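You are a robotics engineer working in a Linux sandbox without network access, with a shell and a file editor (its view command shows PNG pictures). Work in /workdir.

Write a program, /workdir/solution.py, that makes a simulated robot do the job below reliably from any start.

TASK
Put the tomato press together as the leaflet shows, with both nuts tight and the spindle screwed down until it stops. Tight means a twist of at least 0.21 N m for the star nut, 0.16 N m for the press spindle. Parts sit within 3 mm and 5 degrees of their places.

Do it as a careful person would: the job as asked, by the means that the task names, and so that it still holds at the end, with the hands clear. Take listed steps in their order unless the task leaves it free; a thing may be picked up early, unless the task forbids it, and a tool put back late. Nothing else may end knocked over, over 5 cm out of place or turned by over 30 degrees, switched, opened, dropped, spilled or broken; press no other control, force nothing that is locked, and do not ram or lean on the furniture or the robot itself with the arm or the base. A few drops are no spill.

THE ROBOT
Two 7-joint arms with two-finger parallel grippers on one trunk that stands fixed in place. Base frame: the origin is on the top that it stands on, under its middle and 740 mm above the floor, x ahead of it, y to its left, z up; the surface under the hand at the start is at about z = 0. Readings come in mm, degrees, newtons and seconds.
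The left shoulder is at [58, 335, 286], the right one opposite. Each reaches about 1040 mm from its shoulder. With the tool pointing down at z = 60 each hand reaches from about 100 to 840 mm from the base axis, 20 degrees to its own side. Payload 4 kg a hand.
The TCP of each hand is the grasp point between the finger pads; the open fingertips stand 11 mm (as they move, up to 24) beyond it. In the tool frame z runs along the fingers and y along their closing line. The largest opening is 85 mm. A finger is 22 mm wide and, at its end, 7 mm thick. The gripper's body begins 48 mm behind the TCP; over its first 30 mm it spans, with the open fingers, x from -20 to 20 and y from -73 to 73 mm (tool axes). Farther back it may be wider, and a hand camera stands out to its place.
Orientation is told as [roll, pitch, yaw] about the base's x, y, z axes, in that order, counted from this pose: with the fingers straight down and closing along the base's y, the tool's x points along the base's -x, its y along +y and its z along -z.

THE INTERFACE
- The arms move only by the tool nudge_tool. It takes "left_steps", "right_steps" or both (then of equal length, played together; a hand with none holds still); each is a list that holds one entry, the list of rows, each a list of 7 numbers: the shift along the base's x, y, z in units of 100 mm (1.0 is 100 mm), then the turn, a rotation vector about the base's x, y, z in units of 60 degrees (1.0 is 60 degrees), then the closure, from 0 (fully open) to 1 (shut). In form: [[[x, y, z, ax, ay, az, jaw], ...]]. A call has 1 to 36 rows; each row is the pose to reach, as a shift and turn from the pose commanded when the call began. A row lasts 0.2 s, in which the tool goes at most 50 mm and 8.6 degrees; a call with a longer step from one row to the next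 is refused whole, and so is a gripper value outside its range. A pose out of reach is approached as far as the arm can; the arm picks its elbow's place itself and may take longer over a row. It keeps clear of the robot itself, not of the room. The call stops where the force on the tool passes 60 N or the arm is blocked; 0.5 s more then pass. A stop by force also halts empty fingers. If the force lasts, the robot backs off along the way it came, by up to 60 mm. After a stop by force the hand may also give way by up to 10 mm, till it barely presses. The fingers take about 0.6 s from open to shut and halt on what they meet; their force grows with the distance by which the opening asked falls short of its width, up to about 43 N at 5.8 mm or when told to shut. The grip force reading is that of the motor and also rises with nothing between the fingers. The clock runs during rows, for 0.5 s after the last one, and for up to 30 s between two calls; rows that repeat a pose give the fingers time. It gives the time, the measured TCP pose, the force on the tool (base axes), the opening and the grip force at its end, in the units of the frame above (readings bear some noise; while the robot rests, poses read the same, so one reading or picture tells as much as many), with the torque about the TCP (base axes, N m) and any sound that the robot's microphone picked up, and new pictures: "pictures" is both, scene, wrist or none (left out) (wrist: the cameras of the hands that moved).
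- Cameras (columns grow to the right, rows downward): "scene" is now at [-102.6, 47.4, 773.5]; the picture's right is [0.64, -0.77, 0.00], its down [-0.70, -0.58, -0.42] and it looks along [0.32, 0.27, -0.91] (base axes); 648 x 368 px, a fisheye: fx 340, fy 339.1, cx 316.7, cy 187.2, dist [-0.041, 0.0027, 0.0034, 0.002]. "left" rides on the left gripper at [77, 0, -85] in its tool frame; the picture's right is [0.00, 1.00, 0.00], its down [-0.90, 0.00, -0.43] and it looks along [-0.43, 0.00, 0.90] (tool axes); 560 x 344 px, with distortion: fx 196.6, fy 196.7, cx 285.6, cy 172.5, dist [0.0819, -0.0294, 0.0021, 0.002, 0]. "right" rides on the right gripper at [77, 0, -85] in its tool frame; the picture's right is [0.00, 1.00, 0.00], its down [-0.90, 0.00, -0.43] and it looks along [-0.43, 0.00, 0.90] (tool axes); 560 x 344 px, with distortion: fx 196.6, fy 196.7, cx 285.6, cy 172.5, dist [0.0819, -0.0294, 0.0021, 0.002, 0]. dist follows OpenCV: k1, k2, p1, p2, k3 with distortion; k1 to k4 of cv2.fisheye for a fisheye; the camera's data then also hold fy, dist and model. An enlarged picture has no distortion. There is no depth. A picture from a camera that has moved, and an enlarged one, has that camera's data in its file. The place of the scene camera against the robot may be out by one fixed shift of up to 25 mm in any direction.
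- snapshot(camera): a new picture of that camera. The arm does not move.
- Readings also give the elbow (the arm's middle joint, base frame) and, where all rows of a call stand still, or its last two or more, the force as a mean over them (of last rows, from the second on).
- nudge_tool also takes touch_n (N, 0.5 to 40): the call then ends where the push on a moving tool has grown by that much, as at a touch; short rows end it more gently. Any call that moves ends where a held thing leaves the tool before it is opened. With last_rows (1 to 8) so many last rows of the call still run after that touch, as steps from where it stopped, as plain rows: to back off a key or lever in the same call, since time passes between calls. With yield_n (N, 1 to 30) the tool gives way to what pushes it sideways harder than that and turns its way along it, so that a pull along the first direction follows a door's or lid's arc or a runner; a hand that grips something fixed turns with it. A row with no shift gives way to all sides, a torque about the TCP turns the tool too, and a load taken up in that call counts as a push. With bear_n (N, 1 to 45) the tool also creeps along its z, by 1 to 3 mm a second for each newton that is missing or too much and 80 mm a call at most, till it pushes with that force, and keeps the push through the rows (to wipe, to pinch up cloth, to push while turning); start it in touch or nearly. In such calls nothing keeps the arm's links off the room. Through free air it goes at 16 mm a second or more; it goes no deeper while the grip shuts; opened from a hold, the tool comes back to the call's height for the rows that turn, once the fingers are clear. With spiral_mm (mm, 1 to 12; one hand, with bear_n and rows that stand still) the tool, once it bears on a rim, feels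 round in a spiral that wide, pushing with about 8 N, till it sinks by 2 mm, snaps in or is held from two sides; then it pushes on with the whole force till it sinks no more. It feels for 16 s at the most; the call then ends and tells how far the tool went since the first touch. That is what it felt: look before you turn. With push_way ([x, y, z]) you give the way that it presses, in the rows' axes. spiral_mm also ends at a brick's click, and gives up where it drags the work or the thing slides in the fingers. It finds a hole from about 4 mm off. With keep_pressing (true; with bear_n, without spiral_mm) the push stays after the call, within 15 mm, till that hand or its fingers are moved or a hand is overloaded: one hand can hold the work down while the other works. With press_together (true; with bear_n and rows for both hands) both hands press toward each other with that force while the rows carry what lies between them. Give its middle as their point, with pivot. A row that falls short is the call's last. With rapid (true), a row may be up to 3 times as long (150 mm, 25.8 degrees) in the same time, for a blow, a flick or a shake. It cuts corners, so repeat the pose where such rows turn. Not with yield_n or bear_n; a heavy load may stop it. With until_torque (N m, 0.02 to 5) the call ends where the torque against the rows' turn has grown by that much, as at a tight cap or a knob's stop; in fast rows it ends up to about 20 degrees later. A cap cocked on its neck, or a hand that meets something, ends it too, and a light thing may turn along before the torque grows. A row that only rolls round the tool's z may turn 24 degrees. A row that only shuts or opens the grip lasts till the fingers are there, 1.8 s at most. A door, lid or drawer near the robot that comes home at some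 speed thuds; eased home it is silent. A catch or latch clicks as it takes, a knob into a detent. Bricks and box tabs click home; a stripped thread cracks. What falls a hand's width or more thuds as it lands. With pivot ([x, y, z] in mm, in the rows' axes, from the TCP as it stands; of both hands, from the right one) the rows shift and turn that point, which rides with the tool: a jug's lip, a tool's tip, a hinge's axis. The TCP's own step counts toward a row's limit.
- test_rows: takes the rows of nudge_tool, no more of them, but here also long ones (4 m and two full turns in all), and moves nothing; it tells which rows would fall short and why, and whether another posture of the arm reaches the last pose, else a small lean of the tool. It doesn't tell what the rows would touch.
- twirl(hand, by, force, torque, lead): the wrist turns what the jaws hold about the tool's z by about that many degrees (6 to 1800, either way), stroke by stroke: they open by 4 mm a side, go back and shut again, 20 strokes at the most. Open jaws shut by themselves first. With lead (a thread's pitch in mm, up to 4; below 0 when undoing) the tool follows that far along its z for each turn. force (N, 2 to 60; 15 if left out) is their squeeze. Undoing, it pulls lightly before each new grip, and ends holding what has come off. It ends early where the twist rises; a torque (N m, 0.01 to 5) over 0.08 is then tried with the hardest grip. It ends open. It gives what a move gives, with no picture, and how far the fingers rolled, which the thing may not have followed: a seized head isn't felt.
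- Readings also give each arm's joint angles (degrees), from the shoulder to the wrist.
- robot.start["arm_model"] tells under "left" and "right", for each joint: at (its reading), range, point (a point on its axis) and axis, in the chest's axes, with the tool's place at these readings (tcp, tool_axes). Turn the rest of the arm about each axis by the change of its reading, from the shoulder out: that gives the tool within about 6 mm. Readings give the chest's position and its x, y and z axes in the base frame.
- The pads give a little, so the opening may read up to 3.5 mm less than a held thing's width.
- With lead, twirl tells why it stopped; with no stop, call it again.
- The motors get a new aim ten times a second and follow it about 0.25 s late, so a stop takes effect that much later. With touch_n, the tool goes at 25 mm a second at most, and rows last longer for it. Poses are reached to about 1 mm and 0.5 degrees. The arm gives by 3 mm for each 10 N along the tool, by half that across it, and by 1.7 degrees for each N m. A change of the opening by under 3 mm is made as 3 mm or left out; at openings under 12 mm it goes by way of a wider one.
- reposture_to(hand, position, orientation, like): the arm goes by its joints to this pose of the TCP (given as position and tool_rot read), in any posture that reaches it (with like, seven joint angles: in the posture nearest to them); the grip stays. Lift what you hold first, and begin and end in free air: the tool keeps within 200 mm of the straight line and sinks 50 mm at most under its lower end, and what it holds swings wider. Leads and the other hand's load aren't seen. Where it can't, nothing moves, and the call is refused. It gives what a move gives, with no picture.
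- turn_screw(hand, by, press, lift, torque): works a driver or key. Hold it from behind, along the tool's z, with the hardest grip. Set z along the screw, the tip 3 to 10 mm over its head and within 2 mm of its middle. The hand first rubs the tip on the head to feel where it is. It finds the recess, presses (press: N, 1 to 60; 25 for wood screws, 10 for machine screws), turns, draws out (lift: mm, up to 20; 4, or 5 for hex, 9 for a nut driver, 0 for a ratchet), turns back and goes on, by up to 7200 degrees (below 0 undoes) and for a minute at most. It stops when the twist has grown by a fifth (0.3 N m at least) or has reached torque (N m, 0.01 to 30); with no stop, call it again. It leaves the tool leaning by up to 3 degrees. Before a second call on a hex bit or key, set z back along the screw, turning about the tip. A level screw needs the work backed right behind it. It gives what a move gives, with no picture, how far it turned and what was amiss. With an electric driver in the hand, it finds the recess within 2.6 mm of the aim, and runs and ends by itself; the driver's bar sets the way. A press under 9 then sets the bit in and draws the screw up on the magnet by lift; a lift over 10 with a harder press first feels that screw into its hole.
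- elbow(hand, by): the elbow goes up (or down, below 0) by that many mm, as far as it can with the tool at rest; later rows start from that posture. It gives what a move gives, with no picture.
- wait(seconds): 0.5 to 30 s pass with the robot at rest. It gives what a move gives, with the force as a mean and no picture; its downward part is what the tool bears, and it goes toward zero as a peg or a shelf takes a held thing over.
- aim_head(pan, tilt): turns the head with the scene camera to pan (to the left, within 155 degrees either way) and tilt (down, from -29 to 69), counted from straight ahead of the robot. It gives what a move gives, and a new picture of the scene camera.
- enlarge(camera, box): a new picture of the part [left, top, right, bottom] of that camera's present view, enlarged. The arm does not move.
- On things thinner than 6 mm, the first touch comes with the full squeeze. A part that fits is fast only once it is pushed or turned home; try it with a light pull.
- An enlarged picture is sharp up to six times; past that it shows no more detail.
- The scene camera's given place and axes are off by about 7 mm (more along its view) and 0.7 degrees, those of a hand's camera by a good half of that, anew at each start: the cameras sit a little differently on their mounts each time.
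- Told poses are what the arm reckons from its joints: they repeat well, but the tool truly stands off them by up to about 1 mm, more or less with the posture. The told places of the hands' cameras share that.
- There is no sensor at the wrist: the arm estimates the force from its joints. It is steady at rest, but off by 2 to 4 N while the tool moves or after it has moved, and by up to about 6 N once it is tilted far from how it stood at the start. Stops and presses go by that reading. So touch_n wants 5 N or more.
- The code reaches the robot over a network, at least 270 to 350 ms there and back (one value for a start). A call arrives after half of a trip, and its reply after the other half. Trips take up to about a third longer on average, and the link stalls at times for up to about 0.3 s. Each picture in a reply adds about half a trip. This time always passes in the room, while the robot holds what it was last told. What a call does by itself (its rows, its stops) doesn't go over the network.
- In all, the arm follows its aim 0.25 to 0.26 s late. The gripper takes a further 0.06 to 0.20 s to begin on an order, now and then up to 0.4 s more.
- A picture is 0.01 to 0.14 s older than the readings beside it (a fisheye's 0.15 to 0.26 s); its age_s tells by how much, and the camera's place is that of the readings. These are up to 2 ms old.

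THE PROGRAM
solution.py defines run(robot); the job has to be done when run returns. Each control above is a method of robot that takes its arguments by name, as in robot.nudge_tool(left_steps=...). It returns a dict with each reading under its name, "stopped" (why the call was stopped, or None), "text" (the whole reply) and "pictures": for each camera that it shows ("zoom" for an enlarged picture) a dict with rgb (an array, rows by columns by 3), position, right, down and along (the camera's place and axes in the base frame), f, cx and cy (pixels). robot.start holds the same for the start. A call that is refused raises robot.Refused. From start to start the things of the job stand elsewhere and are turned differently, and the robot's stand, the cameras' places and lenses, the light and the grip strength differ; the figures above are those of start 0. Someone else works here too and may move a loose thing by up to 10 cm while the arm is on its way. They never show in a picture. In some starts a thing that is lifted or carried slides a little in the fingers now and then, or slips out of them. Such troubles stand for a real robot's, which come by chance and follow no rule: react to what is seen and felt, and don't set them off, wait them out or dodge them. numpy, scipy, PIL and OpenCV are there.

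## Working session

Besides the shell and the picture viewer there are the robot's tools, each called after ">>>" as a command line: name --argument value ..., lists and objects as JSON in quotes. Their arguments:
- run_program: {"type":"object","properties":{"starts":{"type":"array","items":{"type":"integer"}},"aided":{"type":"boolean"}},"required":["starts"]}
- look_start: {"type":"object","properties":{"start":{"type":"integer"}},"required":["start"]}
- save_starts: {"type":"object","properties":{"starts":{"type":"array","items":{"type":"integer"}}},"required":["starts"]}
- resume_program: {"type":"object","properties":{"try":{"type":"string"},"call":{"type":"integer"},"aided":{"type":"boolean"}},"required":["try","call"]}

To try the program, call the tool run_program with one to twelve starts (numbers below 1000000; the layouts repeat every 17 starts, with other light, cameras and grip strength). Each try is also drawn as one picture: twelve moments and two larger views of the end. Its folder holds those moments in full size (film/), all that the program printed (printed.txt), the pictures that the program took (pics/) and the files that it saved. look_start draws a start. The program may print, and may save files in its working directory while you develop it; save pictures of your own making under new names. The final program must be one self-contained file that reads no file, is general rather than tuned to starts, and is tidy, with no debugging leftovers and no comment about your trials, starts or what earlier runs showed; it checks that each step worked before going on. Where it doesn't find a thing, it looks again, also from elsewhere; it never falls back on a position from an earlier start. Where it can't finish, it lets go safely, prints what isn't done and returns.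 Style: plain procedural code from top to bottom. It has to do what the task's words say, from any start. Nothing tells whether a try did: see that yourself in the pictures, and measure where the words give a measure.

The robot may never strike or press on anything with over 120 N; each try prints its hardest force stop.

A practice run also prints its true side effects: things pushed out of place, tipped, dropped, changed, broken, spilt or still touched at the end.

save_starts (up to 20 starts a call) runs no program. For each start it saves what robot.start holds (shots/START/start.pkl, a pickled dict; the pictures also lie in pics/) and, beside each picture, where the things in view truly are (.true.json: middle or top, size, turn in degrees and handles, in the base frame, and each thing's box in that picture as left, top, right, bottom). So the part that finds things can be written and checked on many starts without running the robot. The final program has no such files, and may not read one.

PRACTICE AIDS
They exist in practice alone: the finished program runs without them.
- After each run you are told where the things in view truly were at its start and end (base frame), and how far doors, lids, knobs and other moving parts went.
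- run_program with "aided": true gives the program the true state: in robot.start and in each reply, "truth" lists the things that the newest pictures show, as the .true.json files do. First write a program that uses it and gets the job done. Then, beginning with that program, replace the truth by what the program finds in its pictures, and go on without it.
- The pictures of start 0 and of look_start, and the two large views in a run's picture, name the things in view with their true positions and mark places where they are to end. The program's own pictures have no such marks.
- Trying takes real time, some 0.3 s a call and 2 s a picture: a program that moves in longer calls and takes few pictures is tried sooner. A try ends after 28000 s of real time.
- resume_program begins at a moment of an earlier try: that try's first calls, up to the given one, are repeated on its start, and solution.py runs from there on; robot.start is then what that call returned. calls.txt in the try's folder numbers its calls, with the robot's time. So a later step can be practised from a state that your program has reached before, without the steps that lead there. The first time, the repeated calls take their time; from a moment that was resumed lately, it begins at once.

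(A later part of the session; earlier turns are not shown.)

View /workdir/pics/a.png

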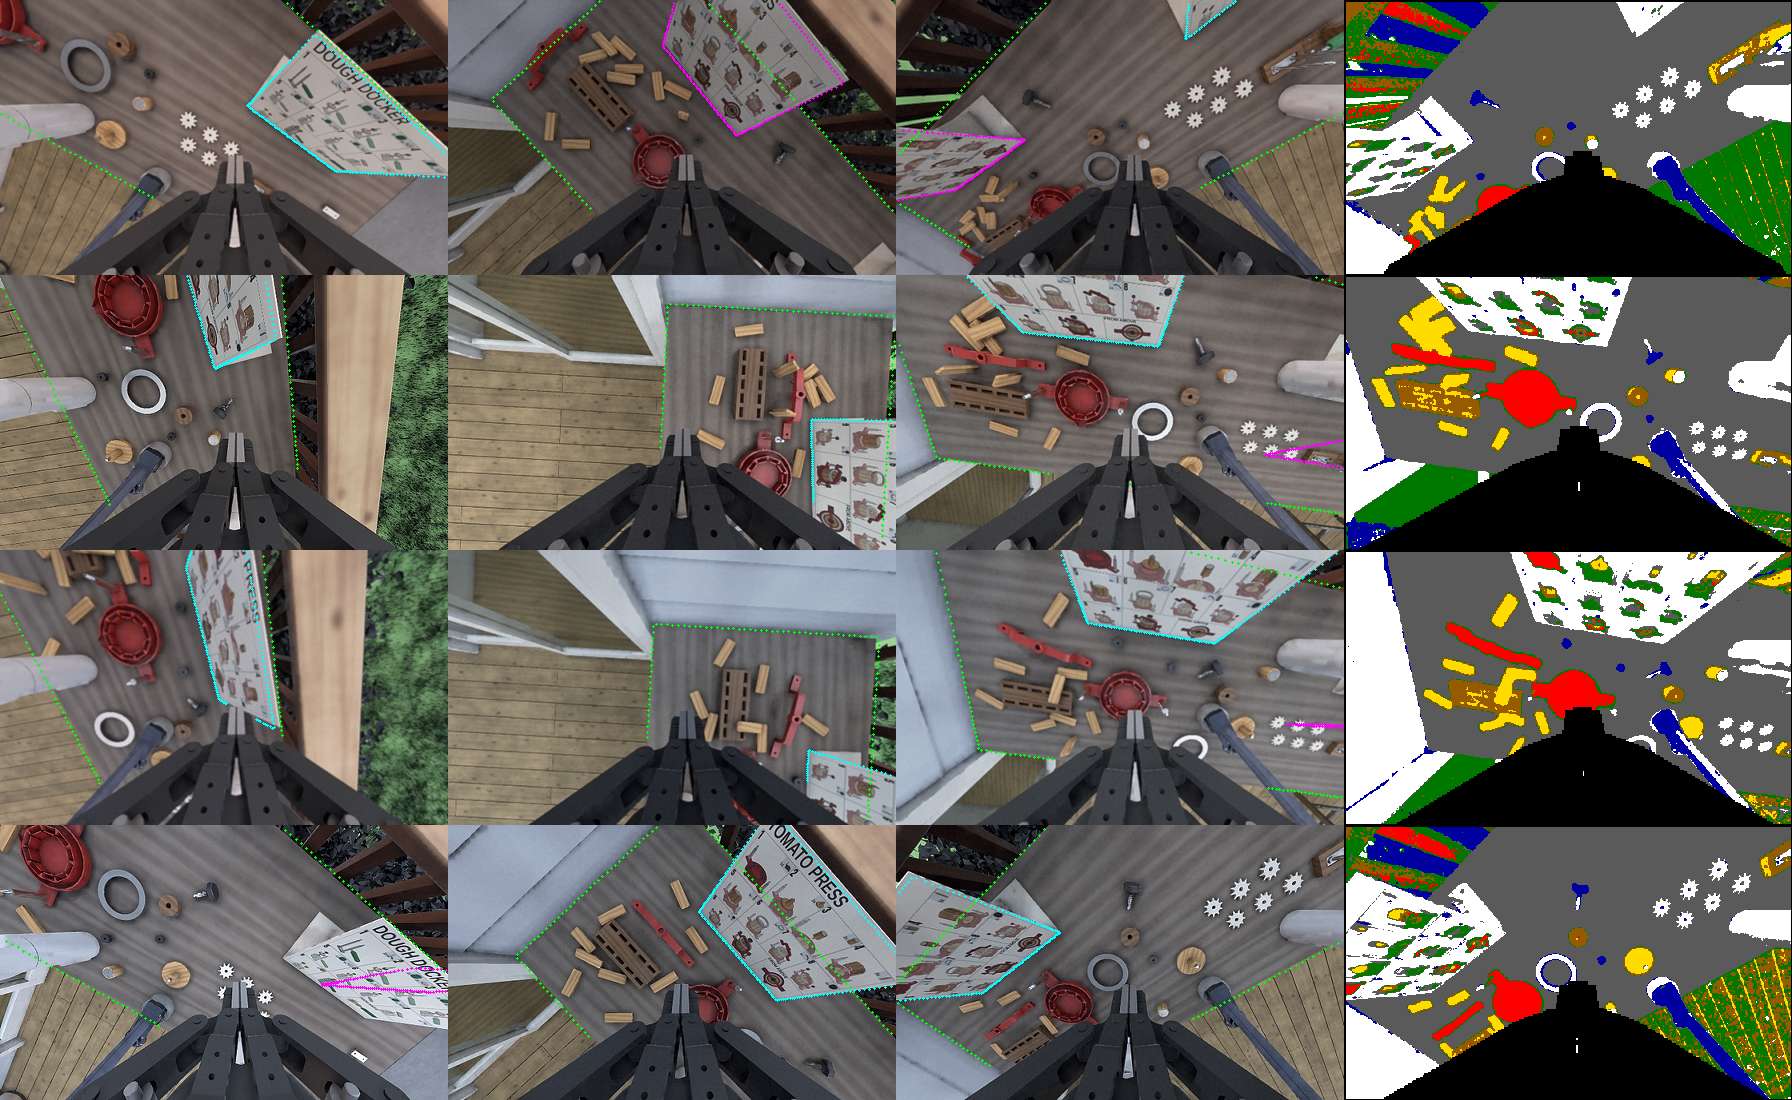

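```bash
cd /workdir && ls && ls src runs && wc -l src/*.py && cat build.py devrun.py
```

```text
basepar.pkl
build.py
dev.py
devrun.py
fingpar.pkl
fix008L.npy
fix008R.npy
lst.py
mont.py
pics
runs
shots
solution.py
src
start0
t1.py
t10.py
t11.py
t12.py
t13.py
t14.py
t15.py
t16.py
t17.py
t18.py
t19.py
t2.py
t20.py
t21.py
t3.py
t4.py
t5.py
t6.py
t7.py
t8.py
t9.py
x1.py
xlib.py
runs:
002_start1
003_start11
004_start16
005_start11
006_start11
006_start12
006_start5
006_start8
007_start12
007_start4
008_start11
009_start0
009_start1
009_start2
009_start3
009_start4
009_start5
009_start6
009_start7
009_start8

src:
a_head.py
b_shape.py
c_see.py
d_arm.py
e_parts.py
f_move.py
g_look.py
h_find.py
   88 src/a_head.py
  140 src/b_shape.py
  177 src/c_see.py
  107 src/d_arm.py
  113 src/e_parts.py
  184 src/f_move.py
   46 src/g_look.py
  111 src/h_find.py
  966 total
"""build.py [FILE]: src/*.py (+ devrun.py + FILE) -> solution.py;  build.py final: strip dev lines"""
import sys,glob,re
a=sys.argv[1] if len(sys.argv)>1 else None
s=''.join(open(f).read() for f in sorted(glob.glob('/workdir/src/*.py')))
if a=='final': s=''.join(l for l in s.splitlines(True) if not l.rstrip().endswith('#dev'))
else: s+='\n'+open('/workdir/devrun.py').read()+(open(a).read() if a else '')
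compile(s,'solution.py','exec'); open('/workdir/solution.py','w').write(s); print(len(s.splitlines()),'lines')
import pickle,time,sys
LOG=[]; PICS=[]
def log(*a):
    open('log.txt','a').write('%.0f '%S['read']['t']+' '.join(str(np.round(x,1)) if isinstance(x,(float,np.ndarray,np.floating)) else str(x) for x in a)+'\n')
def keep(hand,picture):
    p=dict(picture,hand=hand,gap=gap(hand),tool=tool_pose(hand),tag=S.get('tag'),t=S['read']['t'],camera=S['camera'][hand],told=S['told'][hand],q={h:joints(h) for h in SIDE},things=[dict(t) for t in S['things']])
    p['rgb']=cv2.imencode('.png',p['rgb'])[1]
    S['npic']=S.get('npic',-1)+1
    pickle.dump(p,open('views.pkl','ab'))
```

```bash
cd /workdir && cat src/a_head.py src/b_shape.py src/c_see.py
```

```text
"""Put the tomato press together: plate, thrust block, ten staves, hoop, yoke, two nuts, spindle.

Lengths are in mm and angles in degrees. A pose is a 4x4 matrix in the robot's base frame.
"""
import functools

import cv2
import numpy as np
from scipy.spatial.transform import Rotation

cv2.setNumThreads(1)

S = {}  # everything that the program knows; filled in by run()

X, Y, Z = np.eye(3)
DOWN = np.diag([-1.0, 1.0, -1.0, 1.0])  # the tool with its fingers straight down


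# ---------------------------------------------------------------- poses

def shift(x=0.0, y=0.0, z=0.0):
    pose = np.eye(4)
    pose[:3, 3] = x, y, z
    return pose


def turn(axis, degrees):
    return twist(np.r_[0, 0, 0, np.asarray(axis, float) * np.radians(degrees)])


def twist(six):
    """The pose with this shift and this rotation vector (radians)."""
    pose = shift(*six[:3])
    pose[:3, :3] = cv2.Rodrigues(np.array(six[3:], float))[0]
    return pose


def inv(pose):
    return np.linalg.inv(pose)


def apply(pose, points):
    """Points carried by one pose, or by each of a stack of poses."""
    return points @ np.swapaxes(pose[..., :3, :3], -1, -2) + pose[..., None, :3, 3]


def unit(v):
    return v / np.maximum(np.linalg.norm(v, axis=-1, keepdims=True), 1e-9)


def rotvec(a, b):
    """The turn from pose a to pose b, about the base's axes, in degrees."""
    return Rotation.from_matrix(b[..., :3, :3] @ np.swapaxes(a[..., :3, :3], -1, -2)).as_rotvec(degrees=True)


def distance(a, b):
    return np.linalg.norm(a[..., :3, 3] - b[..., :3, 3], axis=-1)


def angle(a, b):
    return np.linalg.norm(rotvec(a, b), axis=-1)


def lean(pose):
    """How far the pose's z axis is from plumb, up or down."""
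    return np.degrees(np.arccos(np.minimum(np.abs(pose[..., 2, 2]), 1)))


def heading(v):
    return np.degrees(np.arctan2(v[..., 1], v[..., 0]))


def wrap(degrees):
    return (degrees + 180) % 360 - 180


def grid(*axes):
    return np.stack(np.meshgrid(*axes, indexing='ij'), -1).reshape(-1, len(axes)).astype(float)


def span(low, high, step):
    return np.linspace(low, high, int(np.ceil((high - low) / step)) + 1)


def ring(radius, z=0.0, corners=32, phase=0.0):
    a = np.radians(phase + np.arange(corners) * 360 / corners)
    return np.c_[radius * np.cos(a), radius * np.sin(a), np.full(corners, float(z))]


# ---------------------------------------------------------------- shapes

TABLE, WOOD, BROWN, RED, DARK, PALE, OTHER = 1, 2, 4, 8, 16, 32, 64  # the colours that pictures are sorted into


def loft(low, high, round_=False, colour=None, edges='lsh'):
    """A convex solid between two polygons; edges names those that show: low, side, high."""
    low, high = np.array(low, float), np.array(high, float)
    middle = (low.mean(0) + high.mean(0)) / 2
    normals = np.cross(np.roll(high, -1, 0) - low, high - np.roll(low, -1, 0))
    caps = [np.cross(p - p.mean(0), np.roll(p, -1, 0) - p.mean(0)).sum(0) for p in (low, high)]
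    normals, anchors = unit(np.vstack([normals, caps])), np.vstack([low, low[0], high[0]])
    normals *= np.sign(((anchors - middle) * normals).sum(1))[:, None]
    return dict(low=low, high=high, normals=normals, offsets=(normals * anchors).sum(1), middle=middle,
                radius=np.linalg.norm(np.vstack([low, high]) - middle, axis=1).max(),
                round=round_, colour=colour, edges=edges)


def oblong(x0, x1, y0, y1, z):
    return np.array([[x0, y0, z], [x1, y0, z], [x1, y1, z], [x0, y1, z]], float)


def cuboid(x0, x1, y0, y1, z0, z1, colour=None, edges='lsh'):
    return loft(oblong(x0, x1, y0, y1, z0), oblong(x0, x1, y0, y1, z1), False, colour, edges)


def drum(radius, z0, z1, colour=None, edges='lsh', x=0.0, corners=32):
    return loft(ring(radius, z0, corners) + x * X, ring(radius, z1, corners) + x * X, True, colour, edges)


def slab(profile, half_width, colour=None, edges='lsh'):
    """A solid with this outline in the x-z plane."""
    return loft(*[[(x, y, z) for x, z in profile] for y in (-half_width, half_width)], False, colour, edges)


def lobed(radius, depth, lobes, z):
    outline = ring(1.0, 0.0, 8 * lobes)
    return outline * (radius - depth * (1 - np.cos(np.arange(8 * lobes) * np.pi / 4)) / 2)[:, None] + z * Z


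def inside(solid, points, margin=0.0):
    return (points @ solid['normals'].T - solid['offsets']).max(-1) < margin


def skin(solids, step):
    """Points all over these solids, about a step apart."""
    points = []
    for solid in solids:
        low, high = solid['low'], solid['high']
        outlines = [low + part * (high - low) for part in span(0, 1, step / np.linalg.norm(high - low, axis=1).max())]
        for cap in (low, high):
            size = np.linalg.norm(cap - cap.mean(0), axis=1).mean()
            outlines += [cap + part * (cap.mean(0) - cap) for part in span(0, 1, 1.3 * step / size)[1:]]
        dense = np.vstack([low, high] + [a + span(0, 1, step / (np.linalg.norm(b - a) + 1e-6))[:, None] * (b - a)
                                         for outline in outlines for a, b in zip(outline, np.roll(outline, -1, 0))])
        points.append(dense[np.unique(np.round(dense / (0.8 * step)), axis=0, return_index=True)[1]])
    points = np.vstack(points)
    return points[~np.any([inside(solid, points, -0.5) for solid in solids], 0)]


def make_shape(solids, lines=(), step=4.0, spots=()):
    """Solids with sample points on their edges. A line is (polygon, normal), spots are (points, normal, colour)."""
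    segments, spots = [], [(point, normal, colour) for points, normal, colour in spots for point in points]
    for solid in solids:
        low, high, normals = solid['low'], solid['high'], solid['normals']
        for i in range(len(low)):
            j = (i + 1) % len(low)
            for kind, a, b, other in (('l', low[i], low[j], -2), ('h', high[i], high[j], -1), ('s', low[j], high[j], j)):
                if kind in solid['edges']:
                    segments.append((a, b, normals[i], normals[other], kind == 's' and solid['round']))
            if solid['colour'] and (not solid['round'] or i % 4 == 0):
                for u, v in grid([0.5], [0.3, 0.7]) if solid['round'] else grid([0.25, 0.75], span(0.06, 0.94, 0.22)):
                    a, b = low[i] + u * (low[j] - low[i]), high[i] + u * (high[j] - high[i])
                    spots.append((a + v * (b - a), normals[i], solid['colour']))
                for cap, normal in ((low, normals[-2]), (high, normals[-1])):
                    spots.append((0.7 * cap[i] + 0.3 * cap.mean(0), normal, solid['colour']))
    for polygon, normal in lines:
        segments += [(a, b, normal, normal, False) for a, b in zip(polygon[:-1], polygon[1:])]
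    rows = []
    for a, b, first, second, outline_only in segments:
        count = int(max(1, round(np.linalg.norm(b - a) / step)))
        rows += [np.r_[a + (b - a) * (k + 0.5) / count, unit(b - a), first, second, outline_only] for k in range(count)]
    rows = np.array(rows).reshape(-1, 13)
    corners = np.vstack([solid[k] for solid in solids for k in ('low', 'high')])
    return dict(solids=solids, points=rows[:, :3], along=rows[:, 3:6], first=rows[:, 6:9], second=rows[:, 9:12],
                outline_only=rows[:, 12] > 0, corners=corners, middle=(corners.min(0) + corners.max(0)) / 2,
                radius=np.ptp(corners, axis=0).max() / 2, spots=np.array([spot[0] for spot in spots]),
                spot_normals=np.array([spot[1] for spot in spots]), spot_colours=np.array([spot[2] for spot in spots], np.uint8))


def closed(polygon):
    return np.vstack([polygon, polygon[:1]])


def hidden(solids, pose, eye, points):
    """Which of the points these solids, at this pose, hide from the eye."""
    back = inv(pose)
    eye = apply(back, eye[None])[0]
    rays = apply(back, points) - eye
    ways = unit(rays)
    result = np.zeros(len(points), bool)
    for solid in solids:
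        to_middle = solid['middle'] - eye
        near = np.flatnonzero(~result & (np.square(ways @ to_middle) > to_middle @ to_middle - solid['radius'] ** 2))
        if len(near):
            slope = rays[near] @ solid['normals'].T
            cut = (solid['offsets'] - 0.25 - solid['normals'] @ eye) / np.where(np.abs(slope) < 1e-9, 1e-9, slope)
            enter = np.where(slope < 0, cut, 0).max(1)
            result[near] = enter < np.where(slope >= 0, cut, 1).min(1).clip(max=1)
    return result


def fingertip(opening):
    """How far the fingertips stand beyond the TCP at this opening."""
    return np.sqrt(57.15 ** 2 - (opening / 2 - 5.3) ** 2) - 32.4


def hand_solids(opening, link_width=20):
    """Two pads with their backs, two links, the palm, then the body and what is mounted on it."""
    half, tip = opening / 2, fingertip(opening)
    knee = -64 - 27 * opening / 85
    link = [(half + 1, tip - 39), (half + 15, tip - 39), (half + 33, tip - 49), (max(70, half + 30), knee), (55, -98), (7, -89)]
    pads, links = [], []
    for side in (1, -1):
        pads += [cuboid(-11, 11, side * half, side * (half + 7), tip - 37.5, tip),
                 cuboid(-11, 11, side * (half + 7), side * (half + 13.5), tip - 42, tip - 6.5)]
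        links.append(loft(*[[(x, side * y, z) for y, z in link] for x in (-link_width, link_width)]))
    return pads + links + [cuboid(-20, 20, -25, 25, -100, -46), drum(40, -230, -98, corners=12),
                           cuboid(-56, -30, -15, 15, -123, -83), cuboid(35, 99, -15, 15, -120, -78),
                           cuboid(30, 86, -46, 46, -162, -122)]



@functools.cache
def hand_points(opening):
    """Points on the hand, and the room that each needs around it."""
    solids = hand_solids(opening)
    groups = [skin(solids[:4], 7.5), skin(solids[4:7], 14), skin(solids[7:], 22)]
    return np.vstack(groups), np.repeat([0.0, 2.0, 5.0], [len(group) for group in groups])

# ---------------------------------------------------------------- pictures

def project(view, points):
    """Pixels and depths of points."""
    local = (points - view['eye']) @ view['axes']
    depth = np.maximum(local[..., 2], 1.0)
    return local[..., :2] * (view['f'] / depth)[..., None] + view['centre'], depth


def lookup(image, pixels):
    """The image's values at these pixels; zero outside of it."""
    flat = pixels.reshape(-1, 2).astype(np.float32)
    padded = np.zeros((len(flat) // 4096 + 1, 4096, 2), np.float32)
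    padded.reshape(-1, 2)[:len(flat)] = flat
    values = cv2.remap(image, padded if len(flat) >= 4096 else padded[:, :len(flat) + 1], None, cv2.INTER_LINEAR)
    return values.reshape((-1,) + image.shape[2:])[:len(flat)].reshape(pixels.shape[:-1] + image.shape[2:])


def in_sight(view, points):
    """Which points lie within the picture and clear of the hand."""
    return lookup(view['open'], project(view, points)[0]) > 0


def tones(rgb):
    """Brightness, redness and yellowness, as logarithms, so that exposure and colour cast only shift them."""
    r, g, b = np.moveaxis(np.log(rgb.astype(np.float32) + 8), 2, 0)
    return np.dstack([(r + g + b) / 3, r - g, g - b])


def ground(view, pixels, z=0.0):
    """Where the rays through these pixels come down to the height z."""
    rays = np.c_[(pixels - view['centre']) / view['f'], np.ones(len(pixels))] @ view['axes'].T
    return view['eye'] + rays * np.minimum((view['eye'][2] - z) / np.maximum(-rays[:, 2:], 1e-3), 3000)


def covered(view, blocks, grow=0):
    """The pixels that these blocks, each a list of solids with a pose, cover."""
    rows, columns = view['tone'].shape[:2]
    points = ground(view, grid(np.arange(0.5, rows, 2), np.arange(0.5, columns, 2))[:, ::-1], -20)
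    mask = np.zeros(len(points), bool)
    for solids, pose in blocks:
        mask |= hidden(solids, pose, view['eye'], points)
    mask = cv2.resize(mask.reshape(rows // 2, -1).astype(np.uint8), (columns, rows), interpolation=cv2.INTER_NEAREST)
    return cv2.dilate(mask, np.ones((2 * grow + 1,) * 2, np.uint8)) > 0


def grain(view, point):
    """The size of a pixel at this point."""
    return float(project(view, point)[1]) / view['f']


def shown_edges(shape, pose, view, others=(), samples=700):
    """The edge samples of a shape that face this view and that neither it nor the others hide."""
    rays = apply(inv(pose), view['eye'][None])[0] - shape['points']
    first, second = ((rays * shape[k]).sum(1) > 0 for k in ('first', 'second'))
    points = apply(pose, shape['points'])
    index = np.flatnonzero(np.where(shape['outline_only'], first != second, first | second))
    index = index[np.linspace(0, len(index) - 1, min(samples, len(index))).astype(int)]
    for solids, place in [(shape['solids'], pose)] * (len(shape['solids']) > 1) + list(others):
        index = index[~hidden(solids, place, view['eye'], points[index])]
    return index


def find_edges(view, points, along, reach):
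    """For edge samples: the pixel, its normal, how far off along it the picture has an edge, and how clear that is."""
    pixels, depth = project(view, points)
    step = project(view, points + along)[0] - pixels
    tangent = unit(step)
    normal = tangent[:, ::-1] * [1, -1]
    size = int(np.clip(np.ceil(reach * view['f'] / np.median(depth)), 2, 30))
    offsets = np.arange(-size - 2, size + 3)
    strip = (pixels[:, None, None] + offsets[:, None, None] * normal[:, None, None]
             + np.array([-2.0, 0, 2])[:, None] * tangent[:, None, None])
    profile = lookup(view['tone'], strip.clip(0, np.array(view['tone'].shape[1::-1]) - 1)).mean(2)
    slope = np.linalg.norm(profile[:, 2:] - profile[:, :-2], axis=2)
    before, here, after = slope[:, :-2], slope[:, 1:-1], slope[:, 2:]
    clear = here / (here + 0.12) * ((here >= before) & (here >= after))
    best = (clear * np.exp(-0.8 * (offsets[2:-2] / size) ** 2)).argmax(1)
    a, b, c, clear = (v[np.arange(len(points)), best] for v in (before, here, after, clear))
    off = best - size + ((a - c) / np.minimum(2 * (a - 2 * b + c), -1e-6)).clip(-0.5, 0.5)
    clear = clear * (b > 0.045) * (np.linalg.norm(step, axis=1) * depth / view['f'] > 0.25)
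    return pixels, normal, off, clear, depth


def fit(shape, pose, views, slack, others=(), reaches=(4, 3, 2, 1.2, 0.8)):
    """Move a shape till its edges lie on those in the views.

    slack says how far it may go along and about its own three axes (mm, degrees).
    Returns the pose and the share of its shown edges that the pictures bear out.
    """
    slack = np.array(slack, float) * np.repeat([1, np.pi / 180], 3) + 1e-6
    total, support = np.zeros(6), 0.0
    for reach in reaches:
        rows, misses, weights, scales = [], [], [], []
        for view in views:
            index = shown_edges(shape, pose, view, others)
            index = index[in_sight(view, apply(pose, shape['points'][index]))]
            if len(index) < 4:
                continue
            local = shape['points'][index]
            pixels, normal, off, clear, depth = find_edges(view, apply(pose, local), shape['along'][index] @ pose[:3, :3].T, reach)
            sideways = np.c_[normal, -((pixels - view['centre']) * normal).sum(1) / view['f']] @ view['axes'].T @ pose[:3, :3]
            rows.append(np.hstack([sideways, np.cross(local, sideways)]))
            misses.append(off * depth / view['f'])
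            weights.append(clear)
            scales.append(np.maximum(reach / 3, 0.5 * depth / view['f']))
        if not rows:
            return pose, 0.0
        rows, misses, weights, scales = (np.concatenate(v) for v in (rows, misses, weights, scales))
        step = np.zeros(6)
        for n in range(6):
            w = weights / (1 + ((misses - rows @ step) / (scales * (2 if n < 2 else 1))) ** 2) ** 2 / (2 * scales) ** 2
            step = np.linalg.solve((rows.T * w) @ rows + np.diag(slack ** -2), (rows.T * w) @ misses - total / slack ** 2)
        pose, total = pose @ twist(step), total + step
        support = np.mean((weights > 0.3) & (np.abs(misses - rows @ step) < np.maximum(0.7, 2 * scales)))
    return pose, support



def edge_maps(view, slop):
    """For each of eight directions, how clear an edge that runs that way is within slop pixels."""
    if slop not in view:
        tone = cv2.GaussianBlur(view['tone'], (0, 0), 0.6)
        gx, gy = (cv2.Sobel(tone, cv2.CV_32F, a, 1 - a, scale=0.25) for a in (1, 0))
        across = np.arctan2(2 * (gx * gy).sum(2), (gx * gx - gy * gy).sum(2)) / 2
        slope = np.sqrt((gx * gx + gy * gy).sum(2))
        clear = slope / (slope + 0.12) * (slope > 0.04)
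        rows, columns = np.indices(slope.shape, np.float32)
        for side in (1, -1):
            clear *= slope >= cv2.remap(slope, columns + side * np.cos(across), rows + side * np.sin(across), cv2.INTER_LINEAR)
        maps = []
        for k in range(8):
            spread = best = (255 * clear * np.maximum(-np.cos(2 * across - k * np.pi / 4), 0) ** 3).astype(np.uint8)
            for n in range(1, slop + 1):
                spread = cv2.dilate(spread, cv2.getStructuringElement(cv2.MORPH_CROSS if n % 2 else cv2.MORPH_RECT, (3, 3)))
                best = np.maximum(best, cv2.convertScaleAbs(spread, alpha=1 - 0.6 * (n / (slop + 0.5)) ** 2))
            maps.append(best)
        view[slop] = np.array(maps)
    return view[slop]


def pixel_table(view, points, shifts):
    """Rows and columns of the points, moved by each of the shifts."""
    local = ((points - view['eye']) @ view['axes']).astype(np.float32) + (shifts @ view['axes']).astype(np.float32)[:, None]
    scale = np.float32(view['f']) / np.maximum(local[..., 2], 1)
    return tuple((local[..., k] * scale + np.float32(view['centre'][k] + 0.5)).clip(0, size - 1).astype(np.int32)
                 for k, size in zip((1, 0), view['tone'].shape))


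def edge_scores(shape, pose, shifts, view, slop, samples=64):
    """How well the view's edges bear out the shape at this pose, moved by each of the shifts, and how much of it shows."""
    index = shown_edges(shape, pose, view, samples=2 * samples)
    if len(index) < 4:
        return np.zeros(len(shifts)), np.zeros(len(shifts))
    index = index[np.linspace(0, len(index) - 1, min(samples, len(index))).astype(int)]
    points = apply(pose, shape['points'][index])
    way = project(view, points + shape['along'][index] @ pose[:3, :3].T)[0] - project(view, points)[0]
    rows, columns = pixel_table(view, points, shifts)
    shown = view['open'][rows, columns]
    clear = edge_maps(view, int(np.clip(round(slop), 1, 12)))[np.round(heading(way) / 22.5).astype(int) % 8, rows, columns]
    return (clear * shown).sum(1) / (255 * np.maximum(shown.sum(1), 1)), shown.mean(1)


def facing_spots(shape, pose, view):
    """The places and colours of those spots on a shape that face the camera."""
    eye = apply(inv(pose), view['eye'][None])[0]
    facing = (unit(eye - shape['spots']) * shape['spot_normals']).sum(1) > 0.2
    return apply(pose, shape['spots'][facing]), shape['spot_colours'][facing]


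def colour_scores(shape, pose, shifts, view):
    """The share of the shape's spots that have their colour in the view, for each of the shifts."""
    points, colours = facing_spots(shape, pose, view)
    rows, columns = pixel_table(view, points, shifts)
    shown = view['open'][rows, columns]
    return (((view['colour'][rows, columns] & colours) > 0) * shown).sum(1) / np.maximum(shown.sum(1), 1)
```

```bash
cd /workdir && cat src/d_arm.py src/e_parts.py
```

```text
# ---------------------------------------------------------------- the arms

SIDE = {'left': 1, 'right': -1}


def arm_foot(hand):
    return np.array(S['arm'][hand]['point'][0][:2])


def forward(hand, q):
    """Tool poses, joint places and joint axes for a stack of joint angles."""
    model = S['arm'][hand]
    rot = np.tile(np.eye(3), (len(q), 1, 1))
    move = np.tile(S['chest'], (len(q), 1))
    places, axes = [], []
    for j in range(7):
        axis, point = unit(np.array(model['axis'][j])), np.array(model['point'][j])
        places.append(rot @ point + move)
        axes.append(rot @ axis)
        a = np.radians(q[:, j] - model['at'][j])[:, None, None]
        cross = np.cross(np.eye(3), axis)
        rot = rot @ (np.eye(3) + np.sin(a) * cross + (1 - np.cos(a)) * (cross @ cross))
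        move = places[-1] - rot @ point
    tool = np.tile(np.eye(4), (len(q), 1, 1))
    tool[:, :3, :3] = rot @ np.array(model['tool_axes']).T
    tool[:, :3, 3] = rot @ np.array(model['tcp']) + move
    return tool, np.stack(places, 1), np.stack(axes, 1)


def solve(hand, goals, q, rounds):
    """Joint angles for the goals by least joint motion from q, as the arm itself finds them."""
    limits = np.array(S['arm'][hand]['range']) + [2, -2]
    limits[3, 0] = 14
    for n in range(rounds + 1):
        tool, places, axes = forward(hand, q)
        error = np.hstack([(goals[..., :3, 3] - tool[:, :3, 3]) / 300, np.radians(rotvec(tool, goals))])
        if n == rounds:
            return q, 300 * np.linalg.norm(error, axis=1), places
        jac = np.concatenate([np.cross(axes, tool[:, None, :3, 3] - places) / 300, axes], 2)
        step = (jac @ np.linalg.solve(np.swapaxes(jac, 1, 2) @ jac + 5e-4 * np.eye(6), error[..., None]))[..., 0]
        step *= np.minimum(1, 0.4 / np.maximum(np.abs(step).max(1, keepdims=True), 1e-9))
        q = np.clip(q + np.degrees(step), limits[:, 0], limits[:, 1])


def tool_pose(hand):
    pose = shift(*S['read'][hand + '_position'])
    pose[:3, :3] = Rotation.from_euler('xyz', S['read'][hand + '_tool_rot'], degrees=True).as_matrix() @ DOWN[:3, :3]
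    return pose


def joints(hand):
    return np.array(S['read'][hand + '_joint angles'], float)


def gap(hand):
    return S['read'][hand + '_finger_gap']


def force(hand):
    return np.array(S['read'][hand + '_wrist_force'], float)


def line(a, b, mm=46.0, degrees=8.0):
    """Poses along the straight way from a to b, without a itself."""
    rot = rotvec(a, b)
    count = int(max(1, np.ceil(distance(a, b) / mm), np.ceil(np.linalg.norm(rot) / degrees)))
    poses = []
    for part in np.arange(1, count + 1) / count:
        pose = twist(np.r_[0, 0, 0, np.radians(rot) * part]) @ a
        pose[:3, 3] = a[:3, 3] + part * (b[:3, 3] - a[:3, 3])
        poses.append(pose)
    return poses



def command(name, **arguments):
    S['read'] = getattr(S['robot'], name)(**arguments)
    return S['read']


def play(hand, poses, **options):
    """Send the hand through these poses. Returns why it stopped short, if it did."""
    poses = np.array(poses)
    while len(poses):
        start = tool_pose(hand)
        rows = np.c_[(poses[:36, :3, 3] - start[:3, 3]) / 100, rotvec(start, poses[:36]) / 60]
        steps = np.diff(np.vstack([np.zeros(6), rows]), axis=0)
        allowed = (np.linalg.norm(steps[:, :3], axis=1) < 0.499) & (np.linalg.norm(steps[:, 3:], axis=1) < 0.143)
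        count = np.r_[allowed, False].argmin()
        if not count:
            return 'the arm fell short'
        rows = np.c_[rows[:count], np.full(count, S['jaw'][hand])]
        if command('nudge_tool', **{hand + '_steps': [rows.tolist()]}, **options)['stopped']:
            return S['read']['stopped']
        poses = poses[count:]
    return None


def aim_jaws(hand, opening):
    """The opening that the hand takes up during its next move."""
    S['jaw'][hand] = float(np.clip(1 - opening / 85, 0, 1))


def set_jaws(hand, opening):
    aim_jaws(hand, opening)
    play(hand, [tool_pose(hand)] * 2)


# ---------------------------------------------------------------- the things

FLOOR = 20.0  # the inside of the base, above the table
POCKET = 61.2  # from the base's middle to that of a pocket
POST = 135.0  # from the base's middle to a post
POST_TOP = 88.2
TABLE_DEPTH = 814.0


def circle(radius, z, corners=16, x=0.0):
    return closed(ring(radius, z, corners) + x * X), Z


def base_shape():
    """x runs along the posts and the spout points along -y."""
    solids = [drum(92, 0, 32, RED, '', corners=24), drum(72, 32, 42, None, '', corners=10),
              cuboid(-20, 20, -114, -88, 0, 31, None, '')]
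    lines = [(ring(radius, 32.3, 24, -75)[:-1], Z) for radius in (92.3, 87.7)] + [circle(73.7, 42.5, 10)]
    for k in range(10):
        outer, tab = np.array([[67.5, -18, 42.5], [67.5, 18, 42.5]]), closed(oblong(52, 54.9, -13.2, 13.2, 42.4))
        lines += [(apply(turn(Z, 18 + 36 * k), polygon), Z) for polygon in (outer, tab)]
    for side in (1, -1):
        solids += [cuboid(side * 92, side * 151, -22.4, 22.4, 0, 13.6, RED, 'h'),
                   drum(9, 13.6, POST_TOP, None, 'sh', side * POST, 16), drum(3.9, POST_TOP, 112.1, None, 'sh', side * POST, 12)]
        lines.append((np.array([[side * 23.3, -87, 32.3], [side * 9.5, -113, 32.3]]), Z))
    return make_shape(solids, lines)


def yoke_shape():
    solids, lines = [drum(15.8, 39, 64, RED, corners=24)], [circle(7.7, 64)]
    for side in (1, -1):
        solids += [cuboid(side * 96, side * 150, -13.1, 13.1, 0, 11.8, RED),
                   slab([(side * x, z) for x, z in ((84, 0), (98, 0), (88, 49), (78, 55.5), (78, 40))], 11.3, RED),
                   slab([(side * x, z) for x, z in ((10, 40), (78, 40), (78, 55.5), (10, 59.8))], 11.3, RED, 'lh')]
        lines.append(circle(4.3, 11.8, 12, side * POST))
    return make_shape(solids, lines, 3)


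def hoop_shape():
    """Segments of a ring; only the round edges show."""
    outer, inner = closed(ring(74.3, 0, 24)), closed(ring(55.5, 0, 24))
    sections = [np.array([a + 12 * Z, b, b + 16 * Z, a + 16 * Z]) for a, b in zip(inner, outer)]
    shape = make_shape([drum(74, 0, 16, corners=48)], [circle(55.5, 16, 48)], spots=[(ring(65, 16, 20), Z, PALE | DARK)])
    return dict(shape, solids=[loft(a, b) for a, b in zip(sections[:-1], sections[1:])])


def stave_shape():
    """x runs across its width and z along its length."""
    ends = [loft(oblong(-16, 16, -5, 5, side * 46), oblong(-14.2, 14.2, -3.2, 3.2, side * 50), edges='sh') for side in (1, -1)]
    shape = make_shape([cuboid(-16, 16, -5, 5, -46, 46, WOOD)] + ends, step=2.5)
    return dict(shape, solids=[cuboid(-15.9, 15.9, -4.9, 4.9, -48, 48)])


def rack_shape():
    slots = [(closed(oblong(x - 17.2, x + 17.2, y - 6, y + 6, 26)), Z) for x, y in grid(span(-96, 96, 48), [-30, 30])]
    return make_shape([cuboid(-121.7, 121.7, -48, 48, 0, 26, BROWN)], slots)


def leaflet_shape():
    """The board leans back along x from its front edge."""
    board = np.array([[0, -210, 1], [0, 210, 1], [143, 210, 265], [143, -210, 265.0]])
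    margin = np.array([[143 * part, y, 265 * part] for part, y in grid([0.06, 0.35, 0.65, 0.94], [-195, -105, 0, 105, 195])])
    return make_shape([slab([(0, 0), (190, 0), (143, 264)], 210, None, '')], [(closed(board), Z)], 8, [(margin, Z, PALE)])


def room_shape():
    """From the table's rear corner at the wall: x runs to the railing and y into the wall."""
    outline = oblong(0, TABLE_DEPTH, -1900, 0, 0)[[0, 3, 2, 1]]
    wall, railing = cuboid(-1500, 1500, 0, 900, -100, 2000, None, ''), cuboid(TABLE_DEPTH + 15, TABLE_DEPTH + 200, -3000, 0, -100, 320, None, '')
    return make_shape([wall, railing], [(outline + 0.5 * Z, Z)], 20)


def trunk_shape():
    mast = loft(oblong(-45, 25, -18, 18, 110), oblong(-190, -50, -25, 25, 850))
    return make_shape([drum(54, 0, 85, corners=16), cuboid(-125, 72, -33, 33, 80, 115), mast], step=500)


def finger_marks():
    """Edges of the open gripper that its own camera sees."""
    marks = [[[11, 44, 6], [11, 44, -26.5], [11, 49.1, -26.5], [11, 49.1, 7.3], [11, 44, 7.3]],
             [[-11, 42.6, 6], [-11, 42.6, -20]], [[7, 42.6, 11.1], [-6, 42.6, 11.1]],
             [[11, 0, -51], [11, 7.8, -48.9], [11, 15.1, -48.9], [11, 15.1, -51.4]],
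             closed(ring(1.33, 0, 8))[:, [2, 0, 1]] + [11, 33.7, -53.5]]
    return make_shape([cuboid(-1, 1, -1, 1, -200, -199, None, '')],
                      [(np.array(mark, float) * [1, side, 1], X) for mark in marks for side in (1, -1)], 1.5)


SHAPES = dict(
    base=base_shape(), yoke=yoke_shape(), hoop=hoop_shape(), stave=stave_shape(), rack=rack_shape(),
    leaflet=leaflet_shape(), room=room_shape(), trunk=trunk_shape(),
    plate=make_shape([drum(50.5, 0, 12.2, WOOD), drum(16, 12.2, 55, WOOD), drum(6, 55, 66, None, 'ls', corners=16)],
                     [circle(4.5, 68)], 2.5),
    block=make_shape([drum(20, 0, 43, WOOD), drum(17, 43, 44.8, PALE, 'h')], step=2),
    holder=make_shape([drum(30, 0, 35, BROWN)], [circle(7.5, 35)], 3),
    nut=make_shape([drum(8.5, 0, 8, None, 'ls', corners=16), drum(14.3, 8, 22, DARK)], [circle(3.9, 22, 12)], 1.5),
    spindle=make_shape([drum(6, 0, 50, None, 'ls', corners=16), drum(10, 50, 57.4, None, '', corners=12),
                        drum(25.7, 57.4, 71.4, DARK), drum(23, 71.4, 74, None, 'h')], step=2))


def resting(kind, rotation, support=0.0):
    """The pose of a thing so turned, with its middle over the origin and its lowest point at the support's height."""
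    middle = apply(rotation, SHAPES[kind]['middle'][None])[0]
    return shift(-middle[0], -middle[1], support - apply(rotation, SHAPES[kind]['corners'])[:, 2].min()) @ rotation


# for each kind: the ways it may rest (tilt about x, height of the support), and the turn after which it looks the same
LYING = 71.6
RESTS = dict(base=([(0, 0)], 360), yoke=([(0, 0)], 180), rack=([(0, 0)], 180), holder=([(0, 0)], 1), hoop=([(0, 0)], 1),
             plate=([(0, 0)], 1), block=([(0, 0)], 1), nut=([(0, 0)], 1), spindle=([(LYING, 0), (0, 4)], 360),
             stave=([(90, 0), (90, 12), (90, 26), (0, 0)], 180))
COUNTS = dict(base=1, yoke=1, rack=1, plate=1, hoop=1, block=1, holder=1, spindle=1, nut=2, stave=10)
```

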